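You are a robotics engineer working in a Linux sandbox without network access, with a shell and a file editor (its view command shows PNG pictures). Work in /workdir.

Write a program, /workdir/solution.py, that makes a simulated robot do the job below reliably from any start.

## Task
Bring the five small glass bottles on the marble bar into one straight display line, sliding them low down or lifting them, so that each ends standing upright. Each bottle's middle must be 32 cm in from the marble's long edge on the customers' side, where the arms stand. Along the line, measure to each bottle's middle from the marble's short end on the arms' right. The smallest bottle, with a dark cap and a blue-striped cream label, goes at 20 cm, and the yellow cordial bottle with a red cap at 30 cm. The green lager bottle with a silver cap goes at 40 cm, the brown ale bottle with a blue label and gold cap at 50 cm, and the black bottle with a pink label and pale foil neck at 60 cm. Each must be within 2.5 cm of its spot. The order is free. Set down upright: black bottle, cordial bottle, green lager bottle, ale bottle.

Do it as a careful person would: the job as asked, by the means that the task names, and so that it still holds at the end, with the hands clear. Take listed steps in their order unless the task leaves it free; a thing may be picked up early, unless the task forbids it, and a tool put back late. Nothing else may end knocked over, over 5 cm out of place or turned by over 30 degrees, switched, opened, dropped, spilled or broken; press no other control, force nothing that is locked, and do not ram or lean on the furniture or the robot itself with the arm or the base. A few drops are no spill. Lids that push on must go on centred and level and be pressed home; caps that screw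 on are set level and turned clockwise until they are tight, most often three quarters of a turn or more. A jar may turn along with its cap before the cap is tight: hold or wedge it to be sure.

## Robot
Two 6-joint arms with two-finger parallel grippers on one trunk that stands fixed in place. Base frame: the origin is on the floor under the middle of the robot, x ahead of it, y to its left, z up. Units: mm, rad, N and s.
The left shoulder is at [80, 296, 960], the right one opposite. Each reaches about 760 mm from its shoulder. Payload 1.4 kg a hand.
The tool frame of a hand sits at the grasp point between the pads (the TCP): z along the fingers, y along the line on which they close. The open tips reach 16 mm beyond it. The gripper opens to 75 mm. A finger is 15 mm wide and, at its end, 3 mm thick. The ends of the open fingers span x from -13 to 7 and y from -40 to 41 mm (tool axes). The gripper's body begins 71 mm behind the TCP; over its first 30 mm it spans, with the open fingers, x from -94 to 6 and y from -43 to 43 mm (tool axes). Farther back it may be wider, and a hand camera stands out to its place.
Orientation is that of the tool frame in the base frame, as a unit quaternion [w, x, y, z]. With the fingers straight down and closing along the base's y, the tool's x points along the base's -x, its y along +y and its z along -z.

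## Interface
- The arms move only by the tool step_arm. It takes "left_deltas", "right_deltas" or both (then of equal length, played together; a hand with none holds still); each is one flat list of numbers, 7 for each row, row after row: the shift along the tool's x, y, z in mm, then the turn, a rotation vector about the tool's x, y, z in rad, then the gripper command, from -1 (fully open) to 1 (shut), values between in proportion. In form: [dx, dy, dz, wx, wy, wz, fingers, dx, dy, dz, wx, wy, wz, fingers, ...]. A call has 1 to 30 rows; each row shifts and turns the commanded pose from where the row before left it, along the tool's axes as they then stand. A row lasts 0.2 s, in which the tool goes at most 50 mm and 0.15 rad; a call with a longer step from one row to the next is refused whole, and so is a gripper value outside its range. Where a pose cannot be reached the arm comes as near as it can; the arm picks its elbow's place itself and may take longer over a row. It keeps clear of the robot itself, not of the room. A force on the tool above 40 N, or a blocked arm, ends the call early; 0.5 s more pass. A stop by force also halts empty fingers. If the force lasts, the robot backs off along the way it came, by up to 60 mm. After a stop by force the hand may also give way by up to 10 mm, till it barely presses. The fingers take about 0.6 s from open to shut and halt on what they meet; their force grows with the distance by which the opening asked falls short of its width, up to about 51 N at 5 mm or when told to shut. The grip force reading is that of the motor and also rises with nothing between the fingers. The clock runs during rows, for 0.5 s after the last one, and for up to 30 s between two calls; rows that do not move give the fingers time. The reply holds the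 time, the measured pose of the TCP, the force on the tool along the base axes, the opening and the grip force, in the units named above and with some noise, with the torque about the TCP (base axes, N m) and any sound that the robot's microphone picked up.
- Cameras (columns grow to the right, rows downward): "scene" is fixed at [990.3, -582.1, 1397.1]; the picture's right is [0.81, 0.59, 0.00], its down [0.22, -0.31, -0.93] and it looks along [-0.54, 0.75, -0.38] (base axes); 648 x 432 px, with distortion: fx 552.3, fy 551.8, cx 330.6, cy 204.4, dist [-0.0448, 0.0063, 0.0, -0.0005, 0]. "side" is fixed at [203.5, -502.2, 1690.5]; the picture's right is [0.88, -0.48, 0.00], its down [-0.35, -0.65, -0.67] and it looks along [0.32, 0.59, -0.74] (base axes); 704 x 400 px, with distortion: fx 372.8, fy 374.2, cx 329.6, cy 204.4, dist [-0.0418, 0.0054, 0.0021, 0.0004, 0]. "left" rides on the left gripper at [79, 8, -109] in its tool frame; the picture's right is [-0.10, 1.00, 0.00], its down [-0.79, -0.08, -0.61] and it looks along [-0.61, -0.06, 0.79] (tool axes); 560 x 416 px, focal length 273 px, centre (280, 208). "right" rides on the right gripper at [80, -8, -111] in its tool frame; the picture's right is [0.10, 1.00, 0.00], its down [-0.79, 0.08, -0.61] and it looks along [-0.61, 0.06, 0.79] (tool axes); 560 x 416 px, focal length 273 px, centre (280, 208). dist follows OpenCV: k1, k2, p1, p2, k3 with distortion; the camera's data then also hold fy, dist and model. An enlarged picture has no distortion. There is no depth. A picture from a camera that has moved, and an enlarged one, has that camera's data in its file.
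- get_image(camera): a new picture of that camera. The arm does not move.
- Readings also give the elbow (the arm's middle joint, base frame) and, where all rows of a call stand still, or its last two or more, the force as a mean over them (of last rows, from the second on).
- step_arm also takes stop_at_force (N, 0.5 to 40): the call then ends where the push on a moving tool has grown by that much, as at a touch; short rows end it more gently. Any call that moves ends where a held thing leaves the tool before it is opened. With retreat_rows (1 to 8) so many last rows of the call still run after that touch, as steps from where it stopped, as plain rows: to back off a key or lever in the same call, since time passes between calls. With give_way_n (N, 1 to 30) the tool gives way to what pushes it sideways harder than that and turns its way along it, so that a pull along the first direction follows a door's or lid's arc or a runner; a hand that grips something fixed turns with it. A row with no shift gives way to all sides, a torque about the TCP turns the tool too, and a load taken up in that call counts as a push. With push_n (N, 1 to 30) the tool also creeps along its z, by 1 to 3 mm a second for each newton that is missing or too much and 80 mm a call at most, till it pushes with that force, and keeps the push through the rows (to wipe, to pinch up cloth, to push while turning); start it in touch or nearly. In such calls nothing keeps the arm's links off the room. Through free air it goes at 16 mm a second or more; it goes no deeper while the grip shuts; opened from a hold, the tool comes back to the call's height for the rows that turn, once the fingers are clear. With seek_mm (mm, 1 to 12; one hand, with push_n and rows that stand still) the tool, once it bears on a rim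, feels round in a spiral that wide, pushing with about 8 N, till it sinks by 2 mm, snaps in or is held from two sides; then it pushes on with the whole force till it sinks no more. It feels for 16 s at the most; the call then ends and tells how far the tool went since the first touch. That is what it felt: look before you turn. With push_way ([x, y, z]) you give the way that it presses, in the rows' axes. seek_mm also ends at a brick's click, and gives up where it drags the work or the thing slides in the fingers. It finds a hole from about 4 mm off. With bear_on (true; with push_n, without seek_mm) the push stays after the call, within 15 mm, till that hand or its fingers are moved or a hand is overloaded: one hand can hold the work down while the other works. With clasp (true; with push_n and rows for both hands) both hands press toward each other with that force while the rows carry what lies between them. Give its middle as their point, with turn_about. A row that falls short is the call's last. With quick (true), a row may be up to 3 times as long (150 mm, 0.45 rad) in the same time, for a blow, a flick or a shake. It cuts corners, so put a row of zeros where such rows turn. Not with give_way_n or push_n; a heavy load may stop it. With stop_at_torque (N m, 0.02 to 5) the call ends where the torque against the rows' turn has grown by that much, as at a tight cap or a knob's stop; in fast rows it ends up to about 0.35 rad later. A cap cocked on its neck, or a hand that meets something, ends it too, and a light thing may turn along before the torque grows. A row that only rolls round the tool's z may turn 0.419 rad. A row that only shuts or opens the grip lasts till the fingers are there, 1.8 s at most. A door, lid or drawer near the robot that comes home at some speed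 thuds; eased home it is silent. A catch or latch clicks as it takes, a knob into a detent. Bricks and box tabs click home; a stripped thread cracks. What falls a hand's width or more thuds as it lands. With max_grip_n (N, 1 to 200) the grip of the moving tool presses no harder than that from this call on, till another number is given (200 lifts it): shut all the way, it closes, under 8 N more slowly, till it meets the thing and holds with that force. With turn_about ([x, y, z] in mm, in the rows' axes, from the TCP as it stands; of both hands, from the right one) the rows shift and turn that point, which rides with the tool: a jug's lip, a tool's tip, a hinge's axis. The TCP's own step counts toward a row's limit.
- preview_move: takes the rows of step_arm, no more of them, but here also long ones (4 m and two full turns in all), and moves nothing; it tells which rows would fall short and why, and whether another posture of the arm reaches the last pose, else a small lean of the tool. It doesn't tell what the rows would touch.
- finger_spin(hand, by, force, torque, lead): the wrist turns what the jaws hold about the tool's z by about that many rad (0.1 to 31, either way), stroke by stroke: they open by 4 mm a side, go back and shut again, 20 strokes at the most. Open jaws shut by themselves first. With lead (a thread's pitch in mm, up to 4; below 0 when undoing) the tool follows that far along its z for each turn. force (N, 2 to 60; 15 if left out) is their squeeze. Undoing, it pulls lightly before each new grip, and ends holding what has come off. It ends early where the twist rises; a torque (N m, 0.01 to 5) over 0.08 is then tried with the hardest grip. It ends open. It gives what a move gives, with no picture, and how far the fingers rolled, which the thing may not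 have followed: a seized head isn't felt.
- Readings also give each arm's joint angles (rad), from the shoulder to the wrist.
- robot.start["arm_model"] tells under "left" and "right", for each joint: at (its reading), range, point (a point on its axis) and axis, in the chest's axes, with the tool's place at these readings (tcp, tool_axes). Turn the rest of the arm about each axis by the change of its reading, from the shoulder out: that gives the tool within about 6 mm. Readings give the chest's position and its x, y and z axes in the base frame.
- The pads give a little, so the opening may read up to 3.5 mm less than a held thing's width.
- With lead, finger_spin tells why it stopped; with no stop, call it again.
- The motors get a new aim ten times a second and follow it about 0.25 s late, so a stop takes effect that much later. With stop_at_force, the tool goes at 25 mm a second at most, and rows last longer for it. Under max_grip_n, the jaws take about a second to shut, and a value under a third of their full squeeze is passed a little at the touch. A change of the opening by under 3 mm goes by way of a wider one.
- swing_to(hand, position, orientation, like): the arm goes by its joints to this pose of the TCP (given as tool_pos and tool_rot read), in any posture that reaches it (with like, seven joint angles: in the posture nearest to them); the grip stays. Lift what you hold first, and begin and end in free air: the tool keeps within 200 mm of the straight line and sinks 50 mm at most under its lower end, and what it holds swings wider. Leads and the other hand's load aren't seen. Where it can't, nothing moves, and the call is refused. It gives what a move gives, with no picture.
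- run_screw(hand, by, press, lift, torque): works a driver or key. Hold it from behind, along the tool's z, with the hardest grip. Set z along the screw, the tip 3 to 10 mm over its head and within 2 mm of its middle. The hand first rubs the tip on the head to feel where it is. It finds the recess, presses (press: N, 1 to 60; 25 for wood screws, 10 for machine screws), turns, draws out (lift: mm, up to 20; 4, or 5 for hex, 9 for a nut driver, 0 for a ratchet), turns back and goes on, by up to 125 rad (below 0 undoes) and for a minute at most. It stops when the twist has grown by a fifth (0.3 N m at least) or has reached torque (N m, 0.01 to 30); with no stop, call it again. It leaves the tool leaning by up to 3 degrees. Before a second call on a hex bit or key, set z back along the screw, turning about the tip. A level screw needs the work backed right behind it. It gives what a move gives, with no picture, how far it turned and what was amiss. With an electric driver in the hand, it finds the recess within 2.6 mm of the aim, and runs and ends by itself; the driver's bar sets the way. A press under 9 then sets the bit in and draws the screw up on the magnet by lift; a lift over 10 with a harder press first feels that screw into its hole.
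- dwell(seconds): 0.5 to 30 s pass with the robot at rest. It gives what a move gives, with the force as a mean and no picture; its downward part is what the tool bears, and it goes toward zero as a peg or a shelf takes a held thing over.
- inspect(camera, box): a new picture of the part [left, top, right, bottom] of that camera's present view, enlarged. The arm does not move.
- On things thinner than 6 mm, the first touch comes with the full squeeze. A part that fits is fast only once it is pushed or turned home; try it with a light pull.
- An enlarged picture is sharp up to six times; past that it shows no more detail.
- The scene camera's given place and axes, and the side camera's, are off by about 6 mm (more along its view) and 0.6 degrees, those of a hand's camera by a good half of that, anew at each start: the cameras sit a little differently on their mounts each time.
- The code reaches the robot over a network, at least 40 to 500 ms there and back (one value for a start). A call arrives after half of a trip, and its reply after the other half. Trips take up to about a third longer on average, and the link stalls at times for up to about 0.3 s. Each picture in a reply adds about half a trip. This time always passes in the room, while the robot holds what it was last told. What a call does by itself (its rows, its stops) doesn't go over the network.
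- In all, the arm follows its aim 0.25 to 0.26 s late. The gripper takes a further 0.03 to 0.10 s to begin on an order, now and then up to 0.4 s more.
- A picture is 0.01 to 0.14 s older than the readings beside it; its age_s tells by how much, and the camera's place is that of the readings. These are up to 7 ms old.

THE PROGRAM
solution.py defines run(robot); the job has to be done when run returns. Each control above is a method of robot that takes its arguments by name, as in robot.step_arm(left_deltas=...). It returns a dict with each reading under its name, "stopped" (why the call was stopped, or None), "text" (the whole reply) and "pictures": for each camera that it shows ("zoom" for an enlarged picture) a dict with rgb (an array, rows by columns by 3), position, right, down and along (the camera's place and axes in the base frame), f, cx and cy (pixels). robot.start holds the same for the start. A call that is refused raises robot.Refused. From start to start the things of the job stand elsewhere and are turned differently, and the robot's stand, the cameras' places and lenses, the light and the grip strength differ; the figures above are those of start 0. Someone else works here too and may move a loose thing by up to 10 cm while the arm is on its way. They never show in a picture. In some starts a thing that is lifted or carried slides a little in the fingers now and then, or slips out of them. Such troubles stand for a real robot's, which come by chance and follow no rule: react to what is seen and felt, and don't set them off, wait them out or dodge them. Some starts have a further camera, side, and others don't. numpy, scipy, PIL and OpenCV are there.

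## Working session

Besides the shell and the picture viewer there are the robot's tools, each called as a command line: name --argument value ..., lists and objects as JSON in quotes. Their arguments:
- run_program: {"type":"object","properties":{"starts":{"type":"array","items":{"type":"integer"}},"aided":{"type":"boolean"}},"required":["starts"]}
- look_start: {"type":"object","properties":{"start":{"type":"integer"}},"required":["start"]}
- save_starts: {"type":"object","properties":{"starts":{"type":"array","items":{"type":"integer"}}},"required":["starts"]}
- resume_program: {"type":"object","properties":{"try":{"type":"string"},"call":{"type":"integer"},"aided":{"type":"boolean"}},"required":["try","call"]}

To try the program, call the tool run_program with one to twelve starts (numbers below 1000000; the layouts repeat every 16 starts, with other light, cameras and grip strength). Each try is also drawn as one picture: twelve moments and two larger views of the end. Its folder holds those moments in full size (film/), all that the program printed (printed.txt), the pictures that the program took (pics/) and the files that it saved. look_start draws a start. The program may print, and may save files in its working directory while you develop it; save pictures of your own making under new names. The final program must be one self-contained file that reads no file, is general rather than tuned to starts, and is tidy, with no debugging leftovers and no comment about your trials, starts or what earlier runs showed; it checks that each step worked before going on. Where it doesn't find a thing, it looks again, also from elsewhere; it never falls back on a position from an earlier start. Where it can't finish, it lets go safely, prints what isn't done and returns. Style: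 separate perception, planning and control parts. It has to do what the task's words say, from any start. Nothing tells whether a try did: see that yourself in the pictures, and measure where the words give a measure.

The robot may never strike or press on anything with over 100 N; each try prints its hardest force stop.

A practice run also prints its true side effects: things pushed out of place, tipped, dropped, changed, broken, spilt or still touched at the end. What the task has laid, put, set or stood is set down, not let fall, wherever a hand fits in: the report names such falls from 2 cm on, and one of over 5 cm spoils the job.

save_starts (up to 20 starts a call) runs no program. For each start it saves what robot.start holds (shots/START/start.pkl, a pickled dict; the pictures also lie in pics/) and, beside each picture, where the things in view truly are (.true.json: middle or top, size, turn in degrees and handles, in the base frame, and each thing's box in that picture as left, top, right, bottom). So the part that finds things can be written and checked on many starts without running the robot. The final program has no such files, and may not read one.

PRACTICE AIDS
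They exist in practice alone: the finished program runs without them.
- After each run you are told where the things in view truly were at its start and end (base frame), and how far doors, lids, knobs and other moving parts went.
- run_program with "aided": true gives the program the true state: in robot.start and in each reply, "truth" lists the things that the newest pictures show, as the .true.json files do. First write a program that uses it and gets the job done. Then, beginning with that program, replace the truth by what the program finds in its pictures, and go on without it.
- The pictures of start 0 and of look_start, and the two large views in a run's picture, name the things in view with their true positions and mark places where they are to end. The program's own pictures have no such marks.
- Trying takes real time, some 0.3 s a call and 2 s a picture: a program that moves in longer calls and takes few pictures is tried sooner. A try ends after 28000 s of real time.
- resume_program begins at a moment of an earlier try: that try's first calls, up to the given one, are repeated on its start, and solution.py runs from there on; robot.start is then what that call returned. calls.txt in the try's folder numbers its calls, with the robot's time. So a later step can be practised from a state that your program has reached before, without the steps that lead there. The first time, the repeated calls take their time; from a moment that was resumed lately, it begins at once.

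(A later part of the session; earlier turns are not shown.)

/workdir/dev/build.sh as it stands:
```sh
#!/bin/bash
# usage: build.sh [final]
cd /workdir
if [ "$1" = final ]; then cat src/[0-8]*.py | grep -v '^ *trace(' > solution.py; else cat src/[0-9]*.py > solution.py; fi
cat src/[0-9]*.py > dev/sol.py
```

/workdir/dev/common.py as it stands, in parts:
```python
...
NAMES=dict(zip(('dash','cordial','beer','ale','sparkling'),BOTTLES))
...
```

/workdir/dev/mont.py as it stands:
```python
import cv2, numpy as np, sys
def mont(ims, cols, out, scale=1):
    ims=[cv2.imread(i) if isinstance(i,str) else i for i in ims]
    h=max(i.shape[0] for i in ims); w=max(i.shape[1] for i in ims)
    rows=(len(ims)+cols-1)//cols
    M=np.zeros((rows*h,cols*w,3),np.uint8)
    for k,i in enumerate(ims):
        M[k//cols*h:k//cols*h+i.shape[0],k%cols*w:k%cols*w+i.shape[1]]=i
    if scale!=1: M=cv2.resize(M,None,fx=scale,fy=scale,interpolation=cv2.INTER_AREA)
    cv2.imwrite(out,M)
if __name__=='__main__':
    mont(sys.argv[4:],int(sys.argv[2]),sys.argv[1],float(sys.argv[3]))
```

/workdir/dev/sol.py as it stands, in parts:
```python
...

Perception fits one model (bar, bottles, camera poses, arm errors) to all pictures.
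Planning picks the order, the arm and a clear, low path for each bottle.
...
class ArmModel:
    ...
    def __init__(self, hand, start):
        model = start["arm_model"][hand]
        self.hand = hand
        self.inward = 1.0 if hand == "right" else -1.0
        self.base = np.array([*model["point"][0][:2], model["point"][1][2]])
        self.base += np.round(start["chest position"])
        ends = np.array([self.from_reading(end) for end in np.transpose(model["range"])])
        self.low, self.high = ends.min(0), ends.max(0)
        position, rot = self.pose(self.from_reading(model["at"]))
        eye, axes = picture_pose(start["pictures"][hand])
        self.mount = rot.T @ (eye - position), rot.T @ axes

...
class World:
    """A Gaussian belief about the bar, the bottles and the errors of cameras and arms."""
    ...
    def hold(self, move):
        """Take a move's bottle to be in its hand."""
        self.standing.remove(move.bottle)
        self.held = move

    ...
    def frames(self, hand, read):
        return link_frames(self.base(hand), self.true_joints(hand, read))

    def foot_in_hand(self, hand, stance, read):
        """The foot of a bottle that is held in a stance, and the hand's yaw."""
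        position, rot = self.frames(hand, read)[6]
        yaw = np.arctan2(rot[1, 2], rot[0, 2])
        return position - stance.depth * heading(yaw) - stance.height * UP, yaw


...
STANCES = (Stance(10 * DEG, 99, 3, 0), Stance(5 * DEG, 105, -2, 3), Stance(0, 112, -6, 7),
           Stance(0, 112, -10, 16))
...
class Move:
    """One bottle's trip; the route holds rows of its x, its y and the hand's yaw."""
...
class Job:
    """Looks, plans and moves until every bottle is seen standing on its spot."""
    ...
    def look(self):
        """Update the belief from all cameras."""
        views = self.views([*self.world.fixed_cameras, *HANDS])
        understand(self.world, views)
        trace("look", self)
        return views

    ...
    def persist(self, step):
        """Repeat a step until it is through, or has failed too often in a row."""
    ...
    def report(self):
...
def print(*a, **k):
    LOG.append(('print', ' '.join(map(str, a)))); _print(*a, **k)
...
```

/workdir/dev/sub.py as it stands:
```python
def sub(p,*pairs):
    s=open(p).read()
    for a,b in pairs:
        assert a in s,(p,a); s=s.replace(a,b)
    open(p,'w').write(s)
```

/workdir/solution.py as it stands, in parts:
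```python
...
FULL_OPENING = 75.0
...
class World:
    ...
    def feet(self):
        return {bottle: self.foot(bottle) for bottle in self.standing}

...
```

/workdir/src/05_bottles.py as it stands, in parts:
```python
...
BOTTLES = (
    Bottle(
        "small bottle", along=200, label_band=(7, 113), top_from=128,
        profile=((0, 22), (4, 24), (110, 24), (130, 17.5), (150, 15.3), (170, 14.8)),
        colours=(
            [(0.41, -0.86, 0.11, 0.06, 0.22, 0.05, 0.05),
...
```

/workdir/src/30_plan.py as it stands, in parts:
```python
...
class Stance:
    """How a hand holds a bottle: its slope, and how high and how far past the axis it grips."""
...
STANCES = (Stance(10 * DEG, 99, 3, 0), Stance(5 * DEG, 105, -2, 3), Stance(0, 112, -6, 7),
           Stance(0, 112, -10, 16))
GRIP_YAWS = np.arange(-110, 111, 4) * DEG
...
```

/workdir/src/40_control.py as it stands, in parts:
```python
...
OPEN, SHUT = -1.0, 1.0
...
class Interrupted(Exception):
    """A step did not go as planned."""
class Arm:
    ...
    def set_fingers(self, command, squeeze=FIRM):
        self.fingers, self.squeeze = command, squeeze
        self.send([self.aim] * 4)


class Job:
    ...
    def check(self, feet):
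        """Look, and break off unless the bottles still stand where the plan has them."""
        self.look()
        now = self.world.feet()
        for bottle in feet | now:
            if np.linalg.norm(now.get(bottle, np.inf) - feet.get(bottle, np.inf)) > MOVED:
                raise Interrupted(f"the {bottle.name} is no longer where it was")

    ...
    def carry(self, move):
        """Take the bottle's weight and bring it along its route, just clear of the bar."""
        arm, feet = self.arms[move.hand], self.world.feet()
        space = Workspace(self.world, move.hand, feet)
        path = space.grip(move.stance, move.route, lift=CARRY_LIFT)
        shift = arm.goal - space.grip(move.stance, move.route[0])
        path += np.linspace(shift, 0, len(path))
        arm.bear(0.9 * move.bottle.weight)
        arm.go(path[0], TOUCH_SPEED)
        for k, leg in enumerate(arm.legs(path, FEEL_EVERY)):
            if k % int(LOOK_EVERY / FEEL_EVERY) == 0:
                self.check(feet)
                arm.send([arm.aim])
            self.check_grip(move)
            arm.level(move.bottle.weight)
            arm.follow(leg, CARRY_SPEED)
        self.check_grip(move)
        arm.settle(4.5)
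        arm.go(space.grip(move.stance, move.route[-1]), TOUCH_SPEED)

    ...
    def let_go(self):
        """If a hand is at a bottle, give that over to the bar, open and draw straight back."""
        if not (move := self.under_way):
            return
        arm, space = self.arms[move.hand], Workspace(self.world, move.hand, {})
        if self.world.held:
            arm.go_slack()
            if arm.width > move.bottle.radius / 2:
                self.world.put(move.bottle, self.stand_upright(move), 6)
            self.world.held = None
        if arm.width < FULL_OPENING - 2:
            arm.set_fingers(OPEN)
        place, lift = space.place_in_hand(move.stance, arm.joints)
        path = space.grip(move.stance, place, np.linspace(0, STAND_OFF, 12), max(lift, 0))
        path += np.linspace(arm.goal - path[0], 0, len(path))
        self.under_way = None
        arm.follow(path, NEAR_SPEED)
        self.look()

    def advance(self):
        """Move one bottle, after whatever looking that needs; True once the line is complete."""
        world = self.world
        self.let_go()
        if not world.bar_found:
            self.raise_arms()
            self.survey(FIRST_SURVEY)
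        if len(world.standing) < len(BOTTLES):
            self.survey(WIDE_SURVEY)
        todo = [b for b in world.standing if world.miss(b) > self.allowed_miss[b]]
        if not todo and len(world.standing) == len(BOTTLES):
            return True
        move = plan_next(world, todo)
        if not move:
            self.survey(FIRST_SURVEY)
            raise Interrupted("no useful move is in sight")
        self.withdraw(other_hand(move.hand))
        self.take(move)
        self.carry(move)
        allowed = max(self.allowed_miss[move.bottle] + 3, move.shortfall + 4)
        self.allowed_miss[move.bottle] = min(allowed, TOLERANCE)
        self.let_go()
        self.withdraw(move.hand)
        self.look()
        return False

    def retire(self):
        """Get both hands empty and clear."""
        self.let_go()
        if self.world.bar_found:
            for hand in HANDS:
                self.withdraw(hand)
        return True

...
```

```bash
cd /workdir && cat > dev/t11.py <<'E'
from common import *
Z=dict(zip(BOTTLES,(1030,1053,1059,1059,1070))); R={b:[] for b in BOTTLES}
for d in sorted(glob.glob('runs/'+sys.argv[1])):
    L=pickle.load(open(d+'/log.pkl','rb')); w=World(L[0][4])
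    for e in L:
        if e[0]=='call': c=e
        if e[0]=='look': w.mean=e[1]
        if e[0]=='order' and e[1]: mv=e[1][0]
        if e[0]=='arm' and c[5][:2]==['carry','follow']:
            b=BOTTLES[mv[0]]; T=[t for t in c[4].get('truth',[]) if 'sealed' in t['name'] and NAMES[t['name'].split()[1]] is b]
            if T: R[b].append((T[0]['centre'][2]-Z[b],w.foot_in_hand(e[1],STANCES[mv[2]],e[7])[0][2]-w.top,e[3][0][2]-w.frames(e[1],e[7])[6][0][2],e[8]/b.weight))
for b in BOTTLES:
    r=np.array(R[b]); print(b.name,len(r),'clear %.2f'%np.mean(r[:,0]>=2),'true',np.percentile(r[:,0],[10,50,90,100]),'read',np.percentile(r[:,1],[10,50,90,100]).round(),'lead',np.percentile(r[:,2],[10,50,90,100]).round(),'load',np.percentile(r[:,3],[10,50,90]).round(2))
E
python dev/t11.py '024_*'; python dev/t11.py '020_*'; grep -A3 'Bottle(' src/05_bottles.py | cut -c1-130
```

```text
small bottle 118 clear 0.86 true [ 1.  6. 10. 15.] read [ 2.  5.  7. 10.] lead [31. 44. 61. 63.] load [1.04 1.14 1.15]
cordial bottle 136 clear 0.13 true [0. 0. 2. 7.] read [-1.  1.  4.  7.] lead [56. 62. 64. 65.] load [1.   1.15 1.15]
lager bottle 137 clear 0.28 true [ 0.  0.  7. 18.] read [-1.  1.  5. 15.] lead [56. 61. 65. 66.] load [0.99 1.15 1.15]
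ale bottle 137 clear 0.35 true [ 0.  0.  9. 13.] read [-1.  0.  7. 10.] lead [53. 61. 64. 65.] load [0.96 1.09 1.15]
black bottle 127 clear 0.09 true [0. 0. 1. 7.] read [-2. -0.  3.  6.] lead [60. 63. 64. 70.] load [0.97 1.15 1.15]
small bottle 120 clear 0.64 true [ 0.  4. 10. 12.] read [ 1.  4.  8. 53.] lead [38. 52. 62. 63.] load [1.01 1.11 1.15]
cordial bottle 143 clear 0.10 true [0. 0. 1. 5.] read [-2.  0.  3.  6.] lead [58. 61. 65. 66.] load [1.   1.15 1.15]
lager bottle 137 clear 0.07 true [ 0.  0.  1. 10.] read [-3. -0.  2. 18.] lead [61. 63. 65. 66.] load [0.97 1.15 1.15]
ale bottle 136 clear 0.47 true [ 0.  1.  9. 14.] read [-0.  2.  8. 26.] lead [51. 61. 63. 66.] load [0.96 1.04 1.15]
black bottle 116 clear 0.08 true [0. 0. 1. 7.] read [-2. -0.  1. 71.] lead [62. 63. 64. 65.] load [0.96 1.15 1.15]
    Bottle(
        "small bottle", along=200, label_band=(7, 113), top_from=128,
        profile=((0, 22), (4, 24), (110, 24), (130, 17.5), (150, 15.3), (170, 14.8)),
        colours=(
--
    Bottle(
        "cordial bottle", along=300, label_band=(16, 139), top_from=175,
        profile=((0, 25.5), (4, 28), (136, 28), (146, 25), (167, 16.5), (215, 14.8)),
        colours=(
--
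    Bottle(
        "lager bottle", along=400, label_band=(26, 98), top_from=219,
        profile=LONGNECK,
        colours=(
--
    Bottle(
        "ale bottle", along=500, label_band=(26, 98), top_from=219,
        profile=LONGNECK,
        colours=(
--
    Bottle(
        "black bottle", along=600, label_band=(20, 85), top_from=175,
        profile=((0, 28.5), (4, 31), (112, 31), (132, 28.5), (176, 19.5), (234, 15), (250, 15.4)),
        colours=(
```

```bash
cd /workdir && python - <<'E'
import sys; sys.path.insert(0,'dev')
from sub import sub
sub('src/30_plan.py',("Stance(0, 112, -10, 16)","Stance(0, 112, -10, 14)"))
sub('src/40_control.py',
('''"""Take the bottle's weight and bring it along its route, just clear of the bar."""''',
 '''"""Bring the bottle along its route: lifted a little or, if too heavy for that, sliding."""'''),
("""        if arm.width < FULL_OPENING - 2:
            arm.set_fingers(OPEN)
""","""        arm.set_fingers(OPEN)
        if arm.width < FULL_OPENING - 5:
            raise Interrupted(f"the {move.hand} hand has not opened")
"""),
("""len(world.standing) == len(BOTTLES):
            return True
""","""len(world.standing) == len(BOTTLES):
            self.retire()
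            self.check(world.feet())
            return True
"""))
E
dev/build.sh final; awk 'length>100{print FILENAME": "FNR}' solution.py; grep -n 'trace\|pickle\|open(\|truth' solution.py; python - <<'E'
import ast,re
s=open('/workdir/solution.py').read(); t=ast.parse(s); names=set()
for n in ast.walk(t):
    if isinstance(n,(ast.FunctionDef,ast.ClassDef)): names.add(n.name)
    elif isinstance(n,ast.Name) and isinstance(n.ctx,ast.Store): names.add(n.id)
    elif isinstance(n,ast.alias): names.add(n.asname or n.name)
    elif isinstance(n,ast.Attribute) and isinstance(n.ctx,ast.Store): names.add(n.attr)
print('once:',[n for n in names if len(re.findall(r'\b'+n+r'\b',s))<2], len(s.splitlines()), re.findall(r'\n{4,}',s), repr(s[-30:]))
E
grep -n '#' solution.py | grep -v '====='; sed -n 64,90p solution.py; sed -n '/def take/,$p' solution.py
```

```text
once: ['__getitem__'] 1536 [] '(job.retire)\n    job.report()\n'
20:# The job and its things
144:# Geometry of the robot
167:# Balls (x, y, z, radius) that cover the robot, by link; link 6 is the tool.
296:# Perception
299:# Edges of the open jaws that a hand camera sees against the room: two ends, outward side.
316:        # For each block of unknowns: its spread at first, and its drift between looks.
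914:# Planning
932:# The camera hangs under the hand, so a flatter hand, which reaches farther, must grip higher.
1013:        # The slab's top is known well and does not move, so a gap above it counts for more.
1159:# Control
1163:# Squeezes in N; the light one also makes the jaws meet the glass slowly.
1165:# How far each joint stays behind its aim through friction, and how stiff it is (N mm a rad).
1169:# The robot takes an arm for blocked when it truly ends much farther than this from its aim.
1171:# Speeds in mm a row.
        """Index into `colours` for each height."""
        on_label = (z > self.label_band[0]) & (z < self.label_band[1])
        return np.where(z > self.top_from, 2, on_label.astype(int))


LONGNECK = ((0, 27.5), (4, 30), (122, 30), (133, 27), (159, 16), (219, 13), (221, 15), (228, 13))
BOTTLES = (
    Bottle(
        "small bottle", along=200, label_band=(7, 113), top_from=128,
        profile=((0, 22), (4, 24), (110, 24), (130, 17.5), (150, 15.3), (170, 14.8)),
        colours=(
            [(0.41, -0.86, 0.11, 0.06, 0.22, 0.05, 0.05),
             (0.30, -1.40, 0.18, 0.15, 0.19, 0.05, 0.05),
             (0.29, -1.76, 0.27, 0.21, 0.20, 0.06, 0.07)],
            [(0.38, -0.45, 0.06, 0.10, 0.18, 0.05, 0.05),
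             (0.27, -1.02, 0.11, 0.10, 0.32, 0.05, 0.06),
             (0.25, -1.76, 0.24, 0.19, 0.22, 0.06, 0.07),
             (0.11, -1.33, -0.10, -0.11, 0.19, 0.08, 0.07)],
            [(0.72, -1.56, 0.21, 0.18, 0.20, 0.05, 0.06),
             (0.28, -1.12, 0.11, 0.06, 0.26, 0.05, 0.05)],
        )),
    Bottle(
        "cordial bottle", along=300, label_band=(16, 139), top_from=175,
        profile=((0, 25.5), (4, 28), (136, 28), (146, 25), (167, 16.5), (215, 14.8)),
        colours=(
            [(0.54, -1.36, 0.13, 0.43, 0.25, 0.05, 0.11),
             (0.30, -1.25, 0.08, 0.17, 0.35, 0.05, 0.07),
    def take(self, move):
        """Bring the open hand round the bottle in stages, looking before each, and shut it."""
        arm, feet = self.arms[move.hand], self.world.feet()
        space = Workspace(self.world, move.hand, feet)

        def posture(back):
            place = np.r_[self.world[move.bottle], move.route[0, 2]]
            return space.grip(move.stance.dipped, place, back)

        self.transit(move.hand, posture(STAND_OFF))
        for far, near in ((STAND_OFF, STAND_OFF / 2), (STAND_OFF / 2, 0)):
            self.check(feet)
            self.under_way = move
            arm.follow(posture(np.linspace(far, near, 8)), NEAR_SPEED)
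            if arm.settle(1.7) > 5:
                raise Interrupted(f"the {move.hand} hand does not get to the {move.bottle.name}")
        arm.set_fingers(SHUT, LIGHT)
        arm.set_fingers(SHUT)
        self.world.hold(move)
        self.check_grip(move)

    def check_grip(self, move):
        """A bottle that has slid shows in the opening, or in a hand that has sprung up."""
        arm = self.arms[move.hand]
        lift = self.world.foot_in_hand(move.hand, move.stance, arm.joints)[0][2] - self.world.top
        if not -5.5 < arm.width - 2 * move.bottle.radius < 3 or lift > CARRY_LIFT + 12:
            raise Interrupted(f"the {move.bottle.name} is not firmly in the {move.hand} hand")

    def carry(self, move):
        """Bring the bottle along its route: lifted a little or, if too heavy for that, sliding."""
        arm, feet = self.arms[move.hand], self.world.feet()
        space = Workspace(self.world, move.hand, feet)
        path = space.grip(move.stance, move.route, lift=CARRY_LIFT)
        shift = arm.goal - space.grip(move.stance, move.route[0])
        path += np.linspace(shift, 0, len(path))
        arm.bear(0.9 * move.bottle.weight)
        arm.go(path[0], TOUCH_SPEED)
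        for k, leg in enumerate(arm.legs(path, FEEL_EVERY)):
            if k % int(LOOK_EVERY / FEEL_EVERY) == 0:
                self.check(feet)
                arm.send([arm.aim])
            self.check_grip(move)
            arm.level(move.bottle.weight)
            arm.follow(leg, CARRY_SPEED)
        self.check_grip(move)
        arm.settle(4.5)
        arm.go(space.grip(move.stance, move.route[-1]), TOUCH_SPEED)

    def stand_upright(self, move):
        """Shift a loose grip until the bottle in it is seen not to lean; returns its foot."""
        arm = self.arms[move.hand]
        for tries_left in range(4, -1, -1):
            lean, foot = find_lean(self.world, self.look())
            if abs(lean) < UPRIGHT or not tries_left:
                return foot
            position, rot = arm.model.pose(arm.goal)
            back = np.clip(np.tan(lean) * (position[2] - self.world.top), -30, 30)
            position = position - back * unit(rot[:, 2] * (1, 1, 0))
            arm.set_fingers(SHUT, LIGHT)
            arm.go(solve_joints(arm.model.base, position, rot), TOUCH_SPEED)

    def let_go(self):
        """If a hand is at a bottle, give that over to the bar, open and draw straight back."""
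        if not (move := self.under_way):
            return
        arm, space = self.arms[move.hand], Workspace(self.world, move.hand, {})
        if self.world.held:
            arm.go_slack()
            if arm.width > move.bottle.radius / 2:
                self.world.put(move.bottle, self.stand_upright(move), 6)
            self.world.held = None
        arm.set_fingers(OPEN)
        if arm.width < FULL_OPENING - 5:
            raise Interrupted(f"the {move.hand} hand has not opened")
        place, lift = space.place_in_hand(move.stance, arm.joints)
        path = space.grip(move.stance, place, np.linspace(0, STAND_OFF, 12), max(lift, 0))
        path += np.linspace(arm.goal - path[0], 0, len(path))
        self.under_way = None
        arm.follow(path, NEAR_SPEED)
        self.look()

    def advance(self):
        """Move one bottle, after whatever looking that needs; True once the line is complete."""
        world = self.world
        self.let_go()
        if not world.bar_found:
            self.raise_arms()
            self.survey(FIRST_SURVEY)
        if len(world.standing) < len(BOTTLES):
            self.survey(WIDE_SURVEY)
        todo = [b for b in world.standing if world.miss(b) > self.allowed_miss[b]]
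        if not todo and len(world.standing) == len(BOTTLES):
            self.retire()
            self.check(world.feet())
            return True
        move = plan_next(world, todo)
        if not move:
            self.survey(FIRST_SURVEY)
            raise Interrupted("no useful move is in sight")
        self.withdraw(other_hand(move.hand))
        self.take(move)
        self.carry(move)
        allowed = max(self.allowed_miss[move.bottle] + 3, move.shortfall + 4)
        self.allowed_miss[move.bottle] = min(allowed, TOLERANCE)
        self.let_go()
        self.withdraw(move.hand)
        self.look()
        return False

    def retire(self):
        """Get both hands empty and clear."""
        self.let_go()
        if self.world.bar_found:
            for hand in HANDS:
                self.withdraw(hand)
        return True

    def persist(self, step):
        """Repeat a step until it is through, or has failed too often in a row."""
        setbacks = 0
        for _ in range(MOST_ROUNDS):
            try:
                if setbacks == MOST_SETBACKS or step():
                    return
                setbacks = 0
            except (Interrupted, self.robot.Refused) as why:
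                setbacks += 1
                print(f"Setback: {why}.")

    def report(self):
        misses = {bottle: self.world.miss(bottle) for bottle in self.world.standing}
        undone = [bottle for bottle in BOTTLES if misses.get(bottle, np.inf) > TOLERANCE]
        for bottle in undone:
            state = f"{misses[bottle]:.0f} mm off" if bottle in misses else "not seen standing on"
            print(f"Not done: the {bottle.name} is {state} its spot.")
        if not undone:
            print(f"Done: all bottles stand in line, at most {max(misses.values()):.0f} mm off.")


def run(robot):
    job = Job(robot)
    job.persist(job.advance)
    job.persist(job.retire)
    job.report()
```

```bash
cd /workdir && cp solution.py dev/final_a.py && python dev/lg.py 017_start7 286 300 | cut -c1-150
```

```text
286 273 l carry/go n5 [ 550  295 1049] e [-1.7  0.8 -5.5] [-0.1  0.9  0.1] aim [ 9 -2 69] -11.4 F [-5 -1 -8] w 59.4 55  
      T 290 sparkling (607.0, 265.0, 1071.0, 20)
290 277 l carry n11 [ 662  244 1050] e [ 4.4  9.8 68.4] [  1.  -10.4   1.4] aim [  4 -11  -5] 0.2 F [-7  2  0] w 32.8 55  
      T 291 sparkling (607.0, 264.0, 1071.0, 20)
291 280 l carry/level/bear n11 [ 662  244 1050] e [ 5.1  9.1 65.6] [ 1.2 -9.8  1.2] aim [ -2 -11 -66] 9.7 F [-1  1  9] w 32.8 55  
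292 281 l carry/level/bear n2 [ 662  244 1050] e [ 5.1  9.  65.6] [ 1.2 -9.9  1.3] aim [ -2 -11 -66] 9.8 F [-1  0  8] w 32.8 55  
293 282 l carry/level/bear n2 [ 662  244 1050] e [ 5.1  9.  65.6] [ 1.2 -9.8  1.2] aim [ -2 -11 -66] 9.7 F [-2  1  8] w 32.8 55  
294 283 l carry/level/bear n2 [ 662  244 1050] e [ 5.1  9.  65.6] [ 1.1 -9.9  1.2] aim [ -2 -11 -66] 9.7 F [-1  1  8] w 32.8 55  
    Starting over: the black bottle is not firmly in the left hand.
298 285 l let_go/bear n2 [ 662  244 1050] e [ 5.1  8.9 65.5] [ 1.1 -9.9  1.2] aim [ -4 -11 -71] 10.5 F [-1  1 10] w 32.8 55  
      T 299 sparkling (720.0, 250.0, 976.0, 90)
299 287 l let_go/set_fingers n4 [ 662  244 1050] e [0.4 2.5 7. ] [ 0.1 -1.   0.6] aim [  1  -4 -12] 1.6 F [-3  0  0] w 75.0 0  
300 291 l let_go n17 [ 593  259 1115] e [-1.   0.6 -0.7] [-0.2  0.  -0. ] aim [-1  1  5] -0.6 F [4 1 2] w 75.0 0  
```

```bash
cd /workdir && cat > dev/mkresume.py <<'E'
from common import *
L=pickle.load(open('runs/'+sys.argv[1]+'/log.pkl','rb')); N=int(sys.argv[2]); arms={}
for e in L:
    if e[0]=='call':
        if e[1]>N: break
    elif e[0]=='look': look=e
    elif e[0]=='order' and e[1]: mv=e[1][0]
    elif e[0]=='arm': arms[e[1]]=(e[2].tolist(),e[3][0].tolist(),e[3][1].tolist())
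st=L[0][4]; st={'arm_model':json.loads(json.dumps(st['arm_model'],default=lambda a:a.tolist())),'chest position':list(st['chest position']),'pictures':{k:{a:list(map(float,p[a])) for a in('position','right','down','along')} for k,p in st['pictures'].items()}}
open('solution.py','w').write(open('dev/sol.py').read()+f'''
def _run(robot):
    robot.start = {{**robot.start, **{st!r}}}
    job = Job(robot); w = job.world
    w.mean = np.array({look[1].tolist()}); w.cov = np.array({look[2].astype(float).tolist()}); w.bar_found = True; w.standing = list(BOTTLES)
    move = Move(BOTTLES[{mv[0]}], {mv[1]!r}, STANCES[{mv[2]}], np.array({mv[3][[0,-1]].tolist()}), 0, 0)
    w.hold(move); job.under_way = move
    for h, (g, p, R) in {arms!r}.items(): job.arms[h].goal = np.array(g); job.arms[h].aim = np.array(p), np.array(R)
    job.persist(job.advance); job.persist(job.retire); job.report()
''')
E
python dev/mkresume.py 017_start7 290; python -c "import ast;ast.parse(open('/workdir/solution.py').read())"
```

```text
(no output)
```

resume_program --try "017_start7" --call 290 --aided true

```text
start 7: the program ran to its end; ended at 621 s after 270 calls; force stops 0; side effects: bottle fizz tipped; picture: runs/025_start7/film.png
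truly, at the start (base frame, mm): sealed dash bottle middle [577.0, -156.0, 1030.0], turned -26.0 degrees; marble bar serving end top [800.0, 500.0, 945.0], turned -90.0 degrees; sealed cordial bottle middle [663.0, 25.0, 1053.0], turned 39.0 degrees; sealed beer bottle middle [505.0, 124.0, 1059.0], turned -13.0 degrees; sealed ale bottle middle [693.0, 231.0, 1059.0], turned -177.0 degrees; sealed sparkling wine bottle middle [544.0, 295.0, 1070.0], turned 130.0 degrees
truly, at the end (base frame, mm): sealed dash bottle middle [768.0, -201.0, 1030.0], turned -36.0 degrees; marble bar serving end top [800.0, 500.0, 945.0], turned -90.0 degrees; sealed cordial bottle middle [770.0, -100.0, 1053.0], turned 20.0 degrees; sealed beer bottle middle [752.0, 7.0, 1059.0], turned -12.0 degrees; sealed ale bottle middle [766.0, 100.0, 1059.0], turned 132.0 degrees; sealed sparkling wine bottle middle [722.0, 255.0, 976.0], turned 82.0 degrees
Setback: no useful move is in sight.
Setback: no useful move is in sight.
Setback: no useful move is in sight.
Setback: no useful move is in sight.
Setback: no useful move is in sight.
Setback: no useful move is in sight.
Setback: no useful move is in sight.
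Setback: no useful move is in sight.
Not done: the black bottle is not seen standing on its spot.
```

```bash
cd /workdir && python dev/lg.py 025_start7 0 30 | cut -c1-170 | head -40; ls runs/025_start7/pics | head -20
```

```text
      T 1 sparkling (722.0, 255.0, 976.0, 90)
1 280 l let_go/go_slack n9 [ 662  244 1050] e [ 4.5  9.6 68.5] [  0.7 -10.4   1.2] aim [0 0 0] 0.0 F [3 0 1] w 75.0 0  
    lean 3.0 [620.45 259.68 945.44]
6 283 l let_go/set_fingers n4 [ 667  253 1118] e [ 0.1 -0.2  0. ] [-0.2 -0.  -0.2] aim [0 0 0] 0.0 F [2 0 1] w 75.0 0  
7 286 l let_go n10 [ 593  260 1118] e [0.4 0.7 1.8] [-0.2 -0.5  0.1] aim [-3  0  0] 0.4 F [ 4 -1  0] w 75.0 0  
12 290 l survey/withdraw/transit n8 [ 418  211 1169] e [-0.6  0.9 -2. ] [ 0.2 -0.4 -0.1] aim [-2 -2  6] -0.2 F [4 1 1] w 75.0 0  
13 292 l survey/withdraw/transit n9 [ 225  234 1181] e [-1.9  0.1 -0.1] [ 0.2 -0.8 -0.7] aim [ 0 -1  2] 0.3 F [0 1 0] w 75.0 0  
14 294 r survey/withdraw/go n4 [ 226 -236 1181] e [-0.5  0.1  1. ] [-0.2 -0.  -0. ] aim [ 1 -1 -1] 0.0 F [ 0  2 -1] w 75.0 0  
17 296 l survey/go n8 [ 300  343 1240] e [ 3.4  3.9 -1.8] [ 0.1 -0.3 -0. ] aim [-1 -4  2] -0.0 F [-1 -4 -4] w 75.0 0  
19 299 l survey/go n10 [ 230  353 1181] e [-1.5  0.4 -0.5] [-0.3 -0.4 -0.1] aim [-1 -1  0] 0.5 F [0 1 4] w 75.0 0  
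21 301 l survey/go n8 [ 278  199 1222] e [ 0.6 -1.  -0.9] [-0.2 -0.1 -0.1] aim [2 1 2] -0.1 F [-2  2 -5] w 75.0 0  
23 303 l survey/go n6 [ 227  239 1181] e [-0.4  1.1  0.5] [ 0.1 -0.4  0.2] aim [-2 -1 -1] 0.5 F [ 0 -2  2] w 75.0 0  
25 306 r survey/go n8 [ 300 -343 1240] e [ 2.9 -2.   1.8] [-0.1 -0.1 -0. ] aim [ 0  2 -1] -0.2 F [-1  3 -4] w 75.0 0  
27 309 r survey/go n10 [ 230 -353 1181] e [-0.9  0.1  1.7] [ 0.  -0.   0.1] aim [-1  0 -3] 0.2 F [ 0  0 -1] w 75.0 0  
29 311 r survey/go n8 [ 278 -199 1222] e [ 1.5 -0.7  0.5] [ 0.3  0.2 -0.1] aim [1 1 0] -0.4 F [-2 -2 -3] w 75.0 0  
325_scene.json
325_scene.png
326_side.json
326_side.png
327_left.json
327_left.png
328_right.json
328_right.png
331_scene.json
331_scene.png
332_side.json
332_side.png
333_left.json
333_left.png
334_right.json
334_right.png
338_scene.json
338_scene.png
339_side.json
339_side.png
```

```bash
cd /workdir && sed -i 's/w.hold(move); job.under_way = move/w.hold(move); job.under_way = move; job.arms[move.hand].fingers = SHUT; globals().update(MOST_SETBACKS=2)/' dev/mkresume.py && python dev/mkresume.py 017_start7 290
```

```text
(no output)
```

resume_program --try "017_start7" --call 290 --aided true

```text
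start 7: the program ran to its end; ended at 427 s after 139 calls; force stops 0; side effects: none; picture: runs/026_start7/film.png
truly, at the start (base frame, mm): sealed dash bottle middle [577.0, -156.0, 1030.0], turned -26.0 degrees; marble bar serving end top [800.0, 500.0, 945.0], turned -90.0 degrees; sealed cordial bottle middle [663.0, 25.0, 1053.0], turned 39.0 degrees; sealed beer bottle middle [505.0, 124.0, 1059.0], turned -13.0 degrees; sealed ale bottle middle [693.0, 231.0, 1059.0], turned -177.0 degrees; sealed sparkling wine bottle middle [544.0, 295.0, 1070.0], turned 130.0 degrees
truly, at the end (base frame, mm): sealed dash bottle middle [768.0, -201.0, 1030.0], turned -36.0 degrees; marble bar serving end top [800.0, 500.0, 945.0], turned -90.0 degrees; sealed cordial bottle middle [770.0, -100.0, 1053.0], turned 20.0 degrees; sealed beer bottle middle [756.0, 6.0, 1059.0], turned -12.0 degrees; sealed ale bottle middle [766.0, 100.0, 1059.0], turned 132.0 degrees; sealed sparkling wine bottle middle [765.0, 199.0, 1070.0], turned 128.0 degrees
Done: all bottles stand in line, at most 14 mm off.
```

```bash
cd /workdir && python dev/lg.py 026_start7 0 28 | cut -c1-150 | head -30; cp dev/final_a.py solution.py; python -c "import ast;ast.parse(open('/workdir/solution.py').read())"; md5sum solution.py
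```

```text
      T 1 sparkling (611.0, 268.0, 1071.0, 18)
1 279 l let_go/go_slack n9 [ 662  244 1050] e [ 4.9 17.  67.4] [  2.3 -10.2   2.4] aim [ 0 -3  0] -0.2 F [2 0 1] w 33.9 34  
    lean 18.0 [579.04 273.77 953.4 ]
      T 6 sparkling (611.0, 268.0, 1071.0, 19)
6 283 l let_go/stand_upright/set_fingers n4 [ 668  258 1117] e [0.3 2.2 0.5] [ 0.3 -0.1  0.2] aim [ 0 -2  0] 0.1 F [3 0 2] w 34.7 9  
      T 7 sparkling (588.0, 268.0, 1072.0, 8)
7 286 l let_go/stand_upright/go n13 [ 638  258 1117] e [0.  2.  4.5] [-0.  -0.7  0.4] aim [-2 -3  0] 0.1 F [4 0 1] w 34.4 7  
    lean 10.5 [573.04 272.75 949.47]
12 289 l let_go/stand_upright/set_fingers n4 [ 638  258 1117] e [-0.1  2.   4.4] [-0.  -0.7  0.2] aim [-2 -3  0] 0.1 F [4 0 2] w 34.4 7  
      T 13 sparkling (567.0, 269.0, 1071.0, 3)
13 293 l let_go/stand_upright/go n13 [ 608  259 1117] e [1.1 3.3 4.4] [ 0.1 -0.6  0.5] aim [-3 -4  0] 0.1 F [4 2 2] w 34.2 7  
    lean -1.5 [576.8  273.02 944.63]
      T 18 sparkling (571.0, 274.0, 1070.0, 0)
18 297 l let_go/set_fingers n4 [ 608  259 1117] e [1.2 4.3 4.4] [-0.  -0.7  0.6] aim [-3 -5  0] 0.1 F [-1  0  0] w 74.2 0  
19 300 l let_go n10 [ 535  268 1121] e [0.  1.9 0.7] [-0.4 -0.5  0.2] aim [-3  0  1] 0.4 F [ 3  0 -1] w 74.2 0  
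24 302 r withdraw/go n1 [ 217 -217 1181] e [-0.3  0.   0.6] [ 0.   0.  -0.1] aim [ 0 -1 -1] -0.0 F [-1  2 -4] w 75.0 0  
25 304 l take/transit n5 [ 502  282 1041] e [0.4 0.5 0.3] [-0.2 -0.   0.2] aim [-2  0  2] -0.5 F [ 3 -1  2] w 74.2 0  
3ebf9c3a3e37053f2eedd159d0156ed3  solution.py
```

run_program --starts '[2000,2001,2002,2003,2004,2005,2006,2007,2008,2009,2010,2014]'

```text
start 2000: the program ran to its end; ended at 436 s after 376 calls; force stops 0; side effects: none; picture: runs/027_start2000/film.png
truly, at the start (base frame, mm): sealed dash bottle middle [647.0, -110.0, 1030.0], turned -129.0 degrees; marble bar serving end top [750.0, 450.0, 945.0], turned -90.0 degrees; sealed cordial bottle middle [514.0, -51.0, 1053.0], turned 83.0 degrees; sealed beer bottle middle [529.0, 35.0, 1059.0], turned -111.0 degrees; sealed ale bottle middle [482.0, 230.0, 1059.0], turned 119.0 degrees; sealed sparkling wine bottle middle [708.0, 269.0, 1070.0], turned -21.0 degrees
truly, at the end (base frame, mm): sealed dash bottle middle [719.0, -246.0, 1030.0], turned -168.0 degrees; marble bar serving end top [750.0, 450.0, 945.0], turned -90.0 degrees; sealed cordial bottle middle [719.0, -145.0, 1053.0], turned 15.0 degrees; sealed beer bottle middle [719.0, -47.0, 1059.0], turned -145.0 degrees; sealed ale bottle middle [720.0, 53.0, 1059.0], turned 83.0 degrees; sealed sparkling wine bottle middle [719.0, 150.0, 1070.0], turned -69.0 degrees
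Done: all bottles stand in line, at most 5 mm off.

start 2001: the program ran to its end; ended at 476 s after 356 calls; force stops 0; side effects: none; picture: runs/027_start2001/film.png
truly, at the start (base frame, mm): sealed dash bottle middle [597.0, -168.0, 1030.0], turned 132.0 degrees; marble bar serving end top [750.0, 550.0, 945.0], turned -90.0 degrees; sealed cordial bottle middle [449.0, -55.0, 1053.0], turned 96.0 degrees; sealed beer bottle middle [571.0, 106.0, 1059.0], turned 85.0 degrees; sealed ale bottle middle [487.0, 133.0, 1059.0], turned 2.0 degrees; sealed sparkling wine bottle middle [547.0, 228.0, 1070.0], turned 145.0 degrees
truly, at the end (base frame, mm): sealed dash bottle middle [721.0, -146.0, 1030.0], turned 128.0 degrees; marble bar serving end top [750.0, 550.0, 945.0], turned -90.0 degrees; sealed cordial bottle middle [716.0, -47.0, 1053.0], turned 60.0 degrees; sealed beer bottle middle [715.0, 55.0, 1059.0], turned 18.0 degrees; sealed ale bottle middle [717.0, 149.0, 1059.0], turned 21.0 degrees; sealed sparkling wine bottle middle [720.0, 250.0, 1070.0], turned 174.0 degrees
Done: all bottles stand in line, at most 6 mm off.

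start 2002: the program ran to its end; ended at 440 s after 359 calls; force stops 0; side effects: none; picture: runs/027_start2002/film.png
truly, at the start (base frame, mm): sealed dash bottle middle [567.0, -202.0, 1030.0], turned 106.0 degrees; marble bar serving end top [750.0, 550.0, 945.0], turned -90.0 degrees; sealed cordial bottle middle [602.0, -121.0, 1053.0], turned -162.0 degrees; sealed beer bottle middle [635.0, 19.0, 1059.0], turned 103.0 degrees; sealed ale bottle middle [445.0, 102.0, 1059.0], turned 68.0 degrees; sealed sparkling wine bottle middle [527.0, 236.0, 1070.0], turned 59.0 degrees
truly, at the end (base frame, mm): sealed dash bottle middle [722.0, -150.0, 1030.0], turned 107.0 degrees; marble bar serving end top [750.0, 550.0, 945.0], turned -90.0 degrees; sealed cordial bottle middle [717.0, -51.0, 1053.0], turned -121.0 degrees; sealed beer bottle middle [713.0, 48.0, 1059.0], turned 131.0 degrees; sealed ale bottle middle [718.0, 147.0, 1059.0], turned 92.0 degrees; sealed sparkling wine bottle middle [720.0, 248.0, 1070.0], turned 63.0 degrees
Done: all bottles stand in line, at most 5 mm off.

start 2003: the program ran to its end; ended at 449 s after 335 calls; force stops 0; side effects: none; picture: runs/027_start2003/film.png
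truly, at the start (base frame, mm): sealed dash bottle middle [655.0, -180.0, 1030.0], turned -84.0 degrees; marble bar serving end top [750.0, 550.0, 945.0], turned -90.0 degrees; sealed cordial bottle middle [539.0, -65.0, 1053.0], turned -125.0 degrees; sealed beer bottle middle [513.0, 35.0, 1059.0], turned 10.0 degrees; sealed ale bottle middle [577.0, 211.0, 1059.0], turned -83.0 degrees; sealed sparkling wine bottle middle [657.0, 314.0, 1070.0], turned -163.0 degrees
truly, at the end (base frame, mm): sealed dash bottle middle [723.0, -148.0, 1030.0], turned -81.0 degrees; marble bar serving end top [750.0, 550.0, 945.0], turned -90.0 degrees; sealed cordial bottle middle [717.0, -46.0, 1053.0], turned -148.0 degrees; sealed beer bottle middle [716.0, 45.0, 1059.0], turned 38.0 degrees; sealed ale bottle middle [719.0, 152.0, 1059.0], turned -87.0 degrees; sealed sparkling wine bottle middle [720.0, 257.0, 1070.0], turned -174.0 degrees
Done: all bottles stand in line, at most 7 mm off.

start 2004: the program ran to its end; ended at 507 s after 373 calls; force stops 0; side effects: none; picture: runs/027_start2004/film.png
truly, at the start (base frame, mm): sealed dash bottle middle [640.0, -181.0, 1030.0], turned -90.0 degrees; marble bar serving end top [800.0, 700.0, 945.0], turned -90.0 degrees; sealed cordial bottle middle [597.0, -58.0, 1053.0], turned -167.0 degrees; sealed beer bottle middle [683.0, -4.0, 1059.0], turned -168.0 degrees; sealed ale bottle middle [540.0, 59.0, 1059.0], turned 9.0 degrees; sealed sparkling wine bottle middle [531.0, 226.0, 1070.0], turned -114.0 degrees
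truly, at the end (base frame, mm): sealed dash bottle middle [764.0, -5.0, 1030.0], turned -79.0 degrees; marble bar serving end top [800.0, 700.0, 945.0], turned -90.0 degrees; sealed cordial bottle middle [768.0, 100.0, 1053.0], turned -179.0 degrees; sealed beer bottle middle [767.0, 198.0, 1059.0], turned -141.0 degrees; sealed ale bottle middle [767.0, 295.0, 1059.0], turned 45.0 degrees; sealed sparkling wine bottle middle [767.0, 394.0, 1070.0], turned -95.0 degrees
Done: all bottles stand in line, at most 7 mm off.

start 2005: the program ran to its end; ended at 447 s after 363 calls; force stops 0; side effects: none; picture: runs/027_start2005/film.png
truly, at the start (base frame, mm): sealed dash bottle middle [514.0, -112.0, 1030.0], turned 166.0 degrees; marble bar serving end top [750.0, 450.0, 945.0], turned -90.0 degrees; sealed cordial bottle middle [695.0, -13.0, 1053.0], turned -94.0 degrees; sealed beer bottle middle [500.0, 11.0, 1059.0], turned 134.0 degrees; sealed ale bottle middle [693.0, 128.0, 1059.0], turned -136.0 degrees; sealed sparkling wine bottle middle [550.0, 279.0, 1070.0], turned -110.0 degrees
truly, at the end (base frame, mm): sealed dash bottle middle [721.0, -246.0, 1030.0], turned 146.0 degrees; marble bar serving end top [750.0, 450.0, 945.0], turned -90.0 degrees; sealed cordial bottle middle [719.0, -143.0, 1053.0], turned -137.0 degrees; sealed beer bottle middle [714.0, -44.0, 1059.0], turned 95.0 degrees; sealed ale bottle middle [721.0, 54.0, 1059.0], turned -156.0 degrees; sealed sparkling wine bottle middle [716.0, 153.0, 1070.0], turned -165.0 degrees
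Done: all bottles stand in line, at most 8 mm off.

start 2006: the program ran to its end; ended at 386 s after 352 calls; force stops 0; side effects: none; picture: runs/027_start2006/film.png
truly, at the start (base frame, mm): sealed dash bottle middle [590.0, -242.0, 1030.0], turned -90.0 degrees; marble bar serving end top [750.0, 550.0, 945.0], turned -90.0 degrees; sealed cordial bottle middle [608.0, -166.0, 1053.0], turned 85.0 degrees; sealed beer bottle middle [479.0, -25.0, 1059.0], turned -91.0 degrees; sealed ale bottle middle [642.0, 14.0, 1059.0], turned -83.0 degrees; sealed sparkling wine bottle middle [587.0, 176.0, 1070.0], turned 142.0 degrees
truly, at the end (base frame, mm): sealed dash bottle middle [725.0, -156.0, 1030.0], turned -83.0 degrees; marble bar serving end top [750.0, 550.0, 945.0], turned -90.0 degrees; sealed cordial bottle middle [713.0, -49.0, 1053.0], turned 158.0 degrees; sealed beer bottle middle [711.0, 46.0, 1059.0], turned -43.0 degrees; sealed ale bottle middle [718.0, 144.0, 1059.0], turned -36.0 degrees; sealed sparkling wine bottle middle [717.0, 242.0, 1070.0], turned 154.0 degrees
Done: all bottles stand in line, at most 9 mm off.

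start 2007: the program ran to its end; ended at 513 s after 363 calls; force stops 0; side effects: none; picture: runs/027_start2007/film.png
truly, at the start (base frame, mm): sealed dash bottle middle [577.0, -156.0, 1030.0], turned -26.0 degrees; marble bar serving end top [800.0, 500.0, 945.0], turned -90.0 degrees; sealed cordial bottle middle [663.0, 25.0, 1053.0], turned 39.0 degrees; sealed beer bottle middle [505.0, 124.0, 1059.0], turned -13.0 degrees; sealed ale bottle middle [693.0, 231.0, 1059.0], turned -177.0 degrees; sealed sparkling wine bottle middle [544.0, 295.0, 1070.0], turned 130.0 degrees
truly, at the end (base frame, mm): sealed dash bottle middle [770.0, -198.0, 1030.0], turned -36.0 degrees; marble bar serving end top [800.0, 500.0, 945.0], turned -90.0 degrees; sealed cordial bottle middle [769.0, -95.0, 1053.0], turned 20.0 degrees; sealed beer bottle middle [756.0, 7.0, 1059.0], turned -16.0 degrees; sealed ale bottle middle [767.0, 102.0, 1059.0], turned 135.0 degrees; sealed sparkling wine bottle middle [768.0, 203.0, 1070.0], turned 123.0 degrees
Done: all bottles stand in line, at most 14 mm off.

start 2008: the program ran to its end; ended at 510 s after 369 calls; force stops 0; side effects: none; picture: runs/027_start2008/film.png
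truly, at the start (base frame, mm): sealed dash bottle middle [342.0, -231.0, 1030.0], turned -13.0 degrees; marble bar serving end top [650.0, 350.0, 945.0], turned -90.0 degrees; sealed cordial bottle middle [482.0, -184.0, 1053.0], turned -58.0 degrees; sealed beer bottle middle [593.0, -77.0, 1059.0], turned -7.0 degrees; sealed ale bottle middle [601.0, 132.0, 1059.0], turned -165.0 degrees; sealed sparkling wine bottle middle [414.0, 162.0, 1070.0], turned 12.0 degrees
truly, at the end (base frame, mm): sealed dash bottle middle [620.0, -349.0, 1030.0], turned -29.0 degrees; marble bar serving end top [650.0, 350.0, 945.0], turned -90.0 degrees; sealed cordial bottle middle [621.0, -245.0, 1053.0], turned -81.0 degrees; sealed beer bottle middle [622.0, -144.0, 1059.0], turned -22.0 degrees; sealed ale bottle middle [626.0, -41.0, 1059.0], turned 149.0 degrees; sealed sparkling wine bottle middle [621.0, 51.0, 1070.0], turned -32.0 degrees
Done: all bottles stand in line, at most 10 mm off.

start 2009: the program ran to its end; ended at 587 s after 385 calls; force stops 0; side effects: none; picture: runs/027_start2009/film.png
truly, at the start (base frame, mm): sealed dash bottle middle [490.0, -221.0, 1030.0], turned -90.0 degrees; marble bar serving end top [650.0, 650.0, 945.0], turned -90.0 degrees; sealed cordial bottle middle [545.0, -95.0, 1053.0], turned -70.0 degrees; sealed beer bottle middle [491.0, 18.0, 1059.0], turned 31.0 degrees; sealed ale bottle middle [381.0, 175.0, 1059.0], turned 72.0 degrees; sealed sparkling wine bottle middle [473.0, 208.0, 1070.0], turned -91.0 degrees
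truly, at the end (base frame, mm): sealed dash bottle middle [623.0, -50.0, 1030.0], turned -47.0 degrees; marble bar serving end top [650.0, 650.0, 945.0], turned -90.0 degrees; sealed cordial bottle middle [619.0, 47.0, 1053.0], turned -19.0 degrees; sealed beer bottle middle [619.0, 150.0, 1059.0], turned 42.0 degrees; sealed ale bottle middle [623.0, 247.0, 1059.0], turned 37.0 degrees; sealed sparkling wine bottle middle [620.0, 354.0, 1070.0], turned -81.0 degrees
Done: all bottles stand in line, at most 5 mm off.

start 2010: the program ran to its end; ended at 360 s after 353 calls; force stops 0; side effects: none; picture: runs/027_start2010/film.png
truly, at the start (base frame, mm): sealed dash bottle middle [686.0, -97.0, 1030.0], turned 72.0 degrees; marble bar serving end top [750.0, 500.0, 945.0], turned -90.0 degrees; sealed cordial bottle middle [549.0, -53.0, 1053.0], turned 17.0 degrees; sealed beer bottle middle [662.0, 129.0, 1059.0], turned 9.0 degrees; sealed ale bottle middle [448.0, 157.0, 1059.0], turned 81.0 degrees; sealed sparkling wine bottle middle [570.0, 353.0, 1070.0], turned -52.0 degrees
truly, at the end (base frame, mm): sealed dash bottle middle [721.0, -199.0, 1030.0], turned 32.0 degrees; marble bar serving end top [750.0, 500.0, 945.0], turned -90.0 degrees; sealed cordial bottle middle [718.0, -102.0, 1053.0], turned -15.0 degrees; sealed beer bottle middle [718.0, -2.0, 1059.0], turned -22.0 degrees; sealed ale bottle middle [720.0, 100.0, 1059.0], turned 101.0 degrees; sealed sparkling wine bottle middle [719.0, 207.0, 1070.0], turned -66.0 degrees
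Done: all bottles stand in line, at most 7 mm off.

start 2014: the program ran to its end; ended at 564 s after 367 calls; force stops 0; side effects: none; picture: runs/027_start2014/film.png
truly, at the start (base frame, mm): sealed dash bottle middle [589.0, 186.0, 1030.0], turned -161.0 degrees; marble bar serving end top [800.0, 700.0, 945.0], turned -90.0 degrees; sealed cordial bottle middle [539.0, 372.0, 1053.0], turned -35.0 degrees; sealed beer bottle middle [727.0, 423.0, 1059.0], turned 22.0 degrees; sealed ale bottle middle [509.0, 497.0, 1059.0], turned 141.0 degrees; sealed sparkling wine bottle middle [665.0, 556.0, 1070.0], turned 50.0 degrees
truly, at the end (base frame, mm): sealed dash bottle middle [756.0, 1.0, 1030.0], turned 180.0 degrees; marble bar serving end top [800.0, 700.0, 945.0], turned -90.0 degrees; sealed cordial bottle middle [766.0, 104.0, 1053.0], turned -59.0 degrees; sealed beer bottle middle [765.0, 203.0, 1059.0], turned 10.0 degrees; sealed ale bottle middle [768.0, 300.0, 1059.0], turned 122.0 degrees; sealed sparkling wine bottle middle [762.0, 405.0, 1070.0], turned 23.0 degrees
Setback: the black bottle is not firmly in the left hand.
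Done: all bottles stand in line, at most 12 mm off.
```

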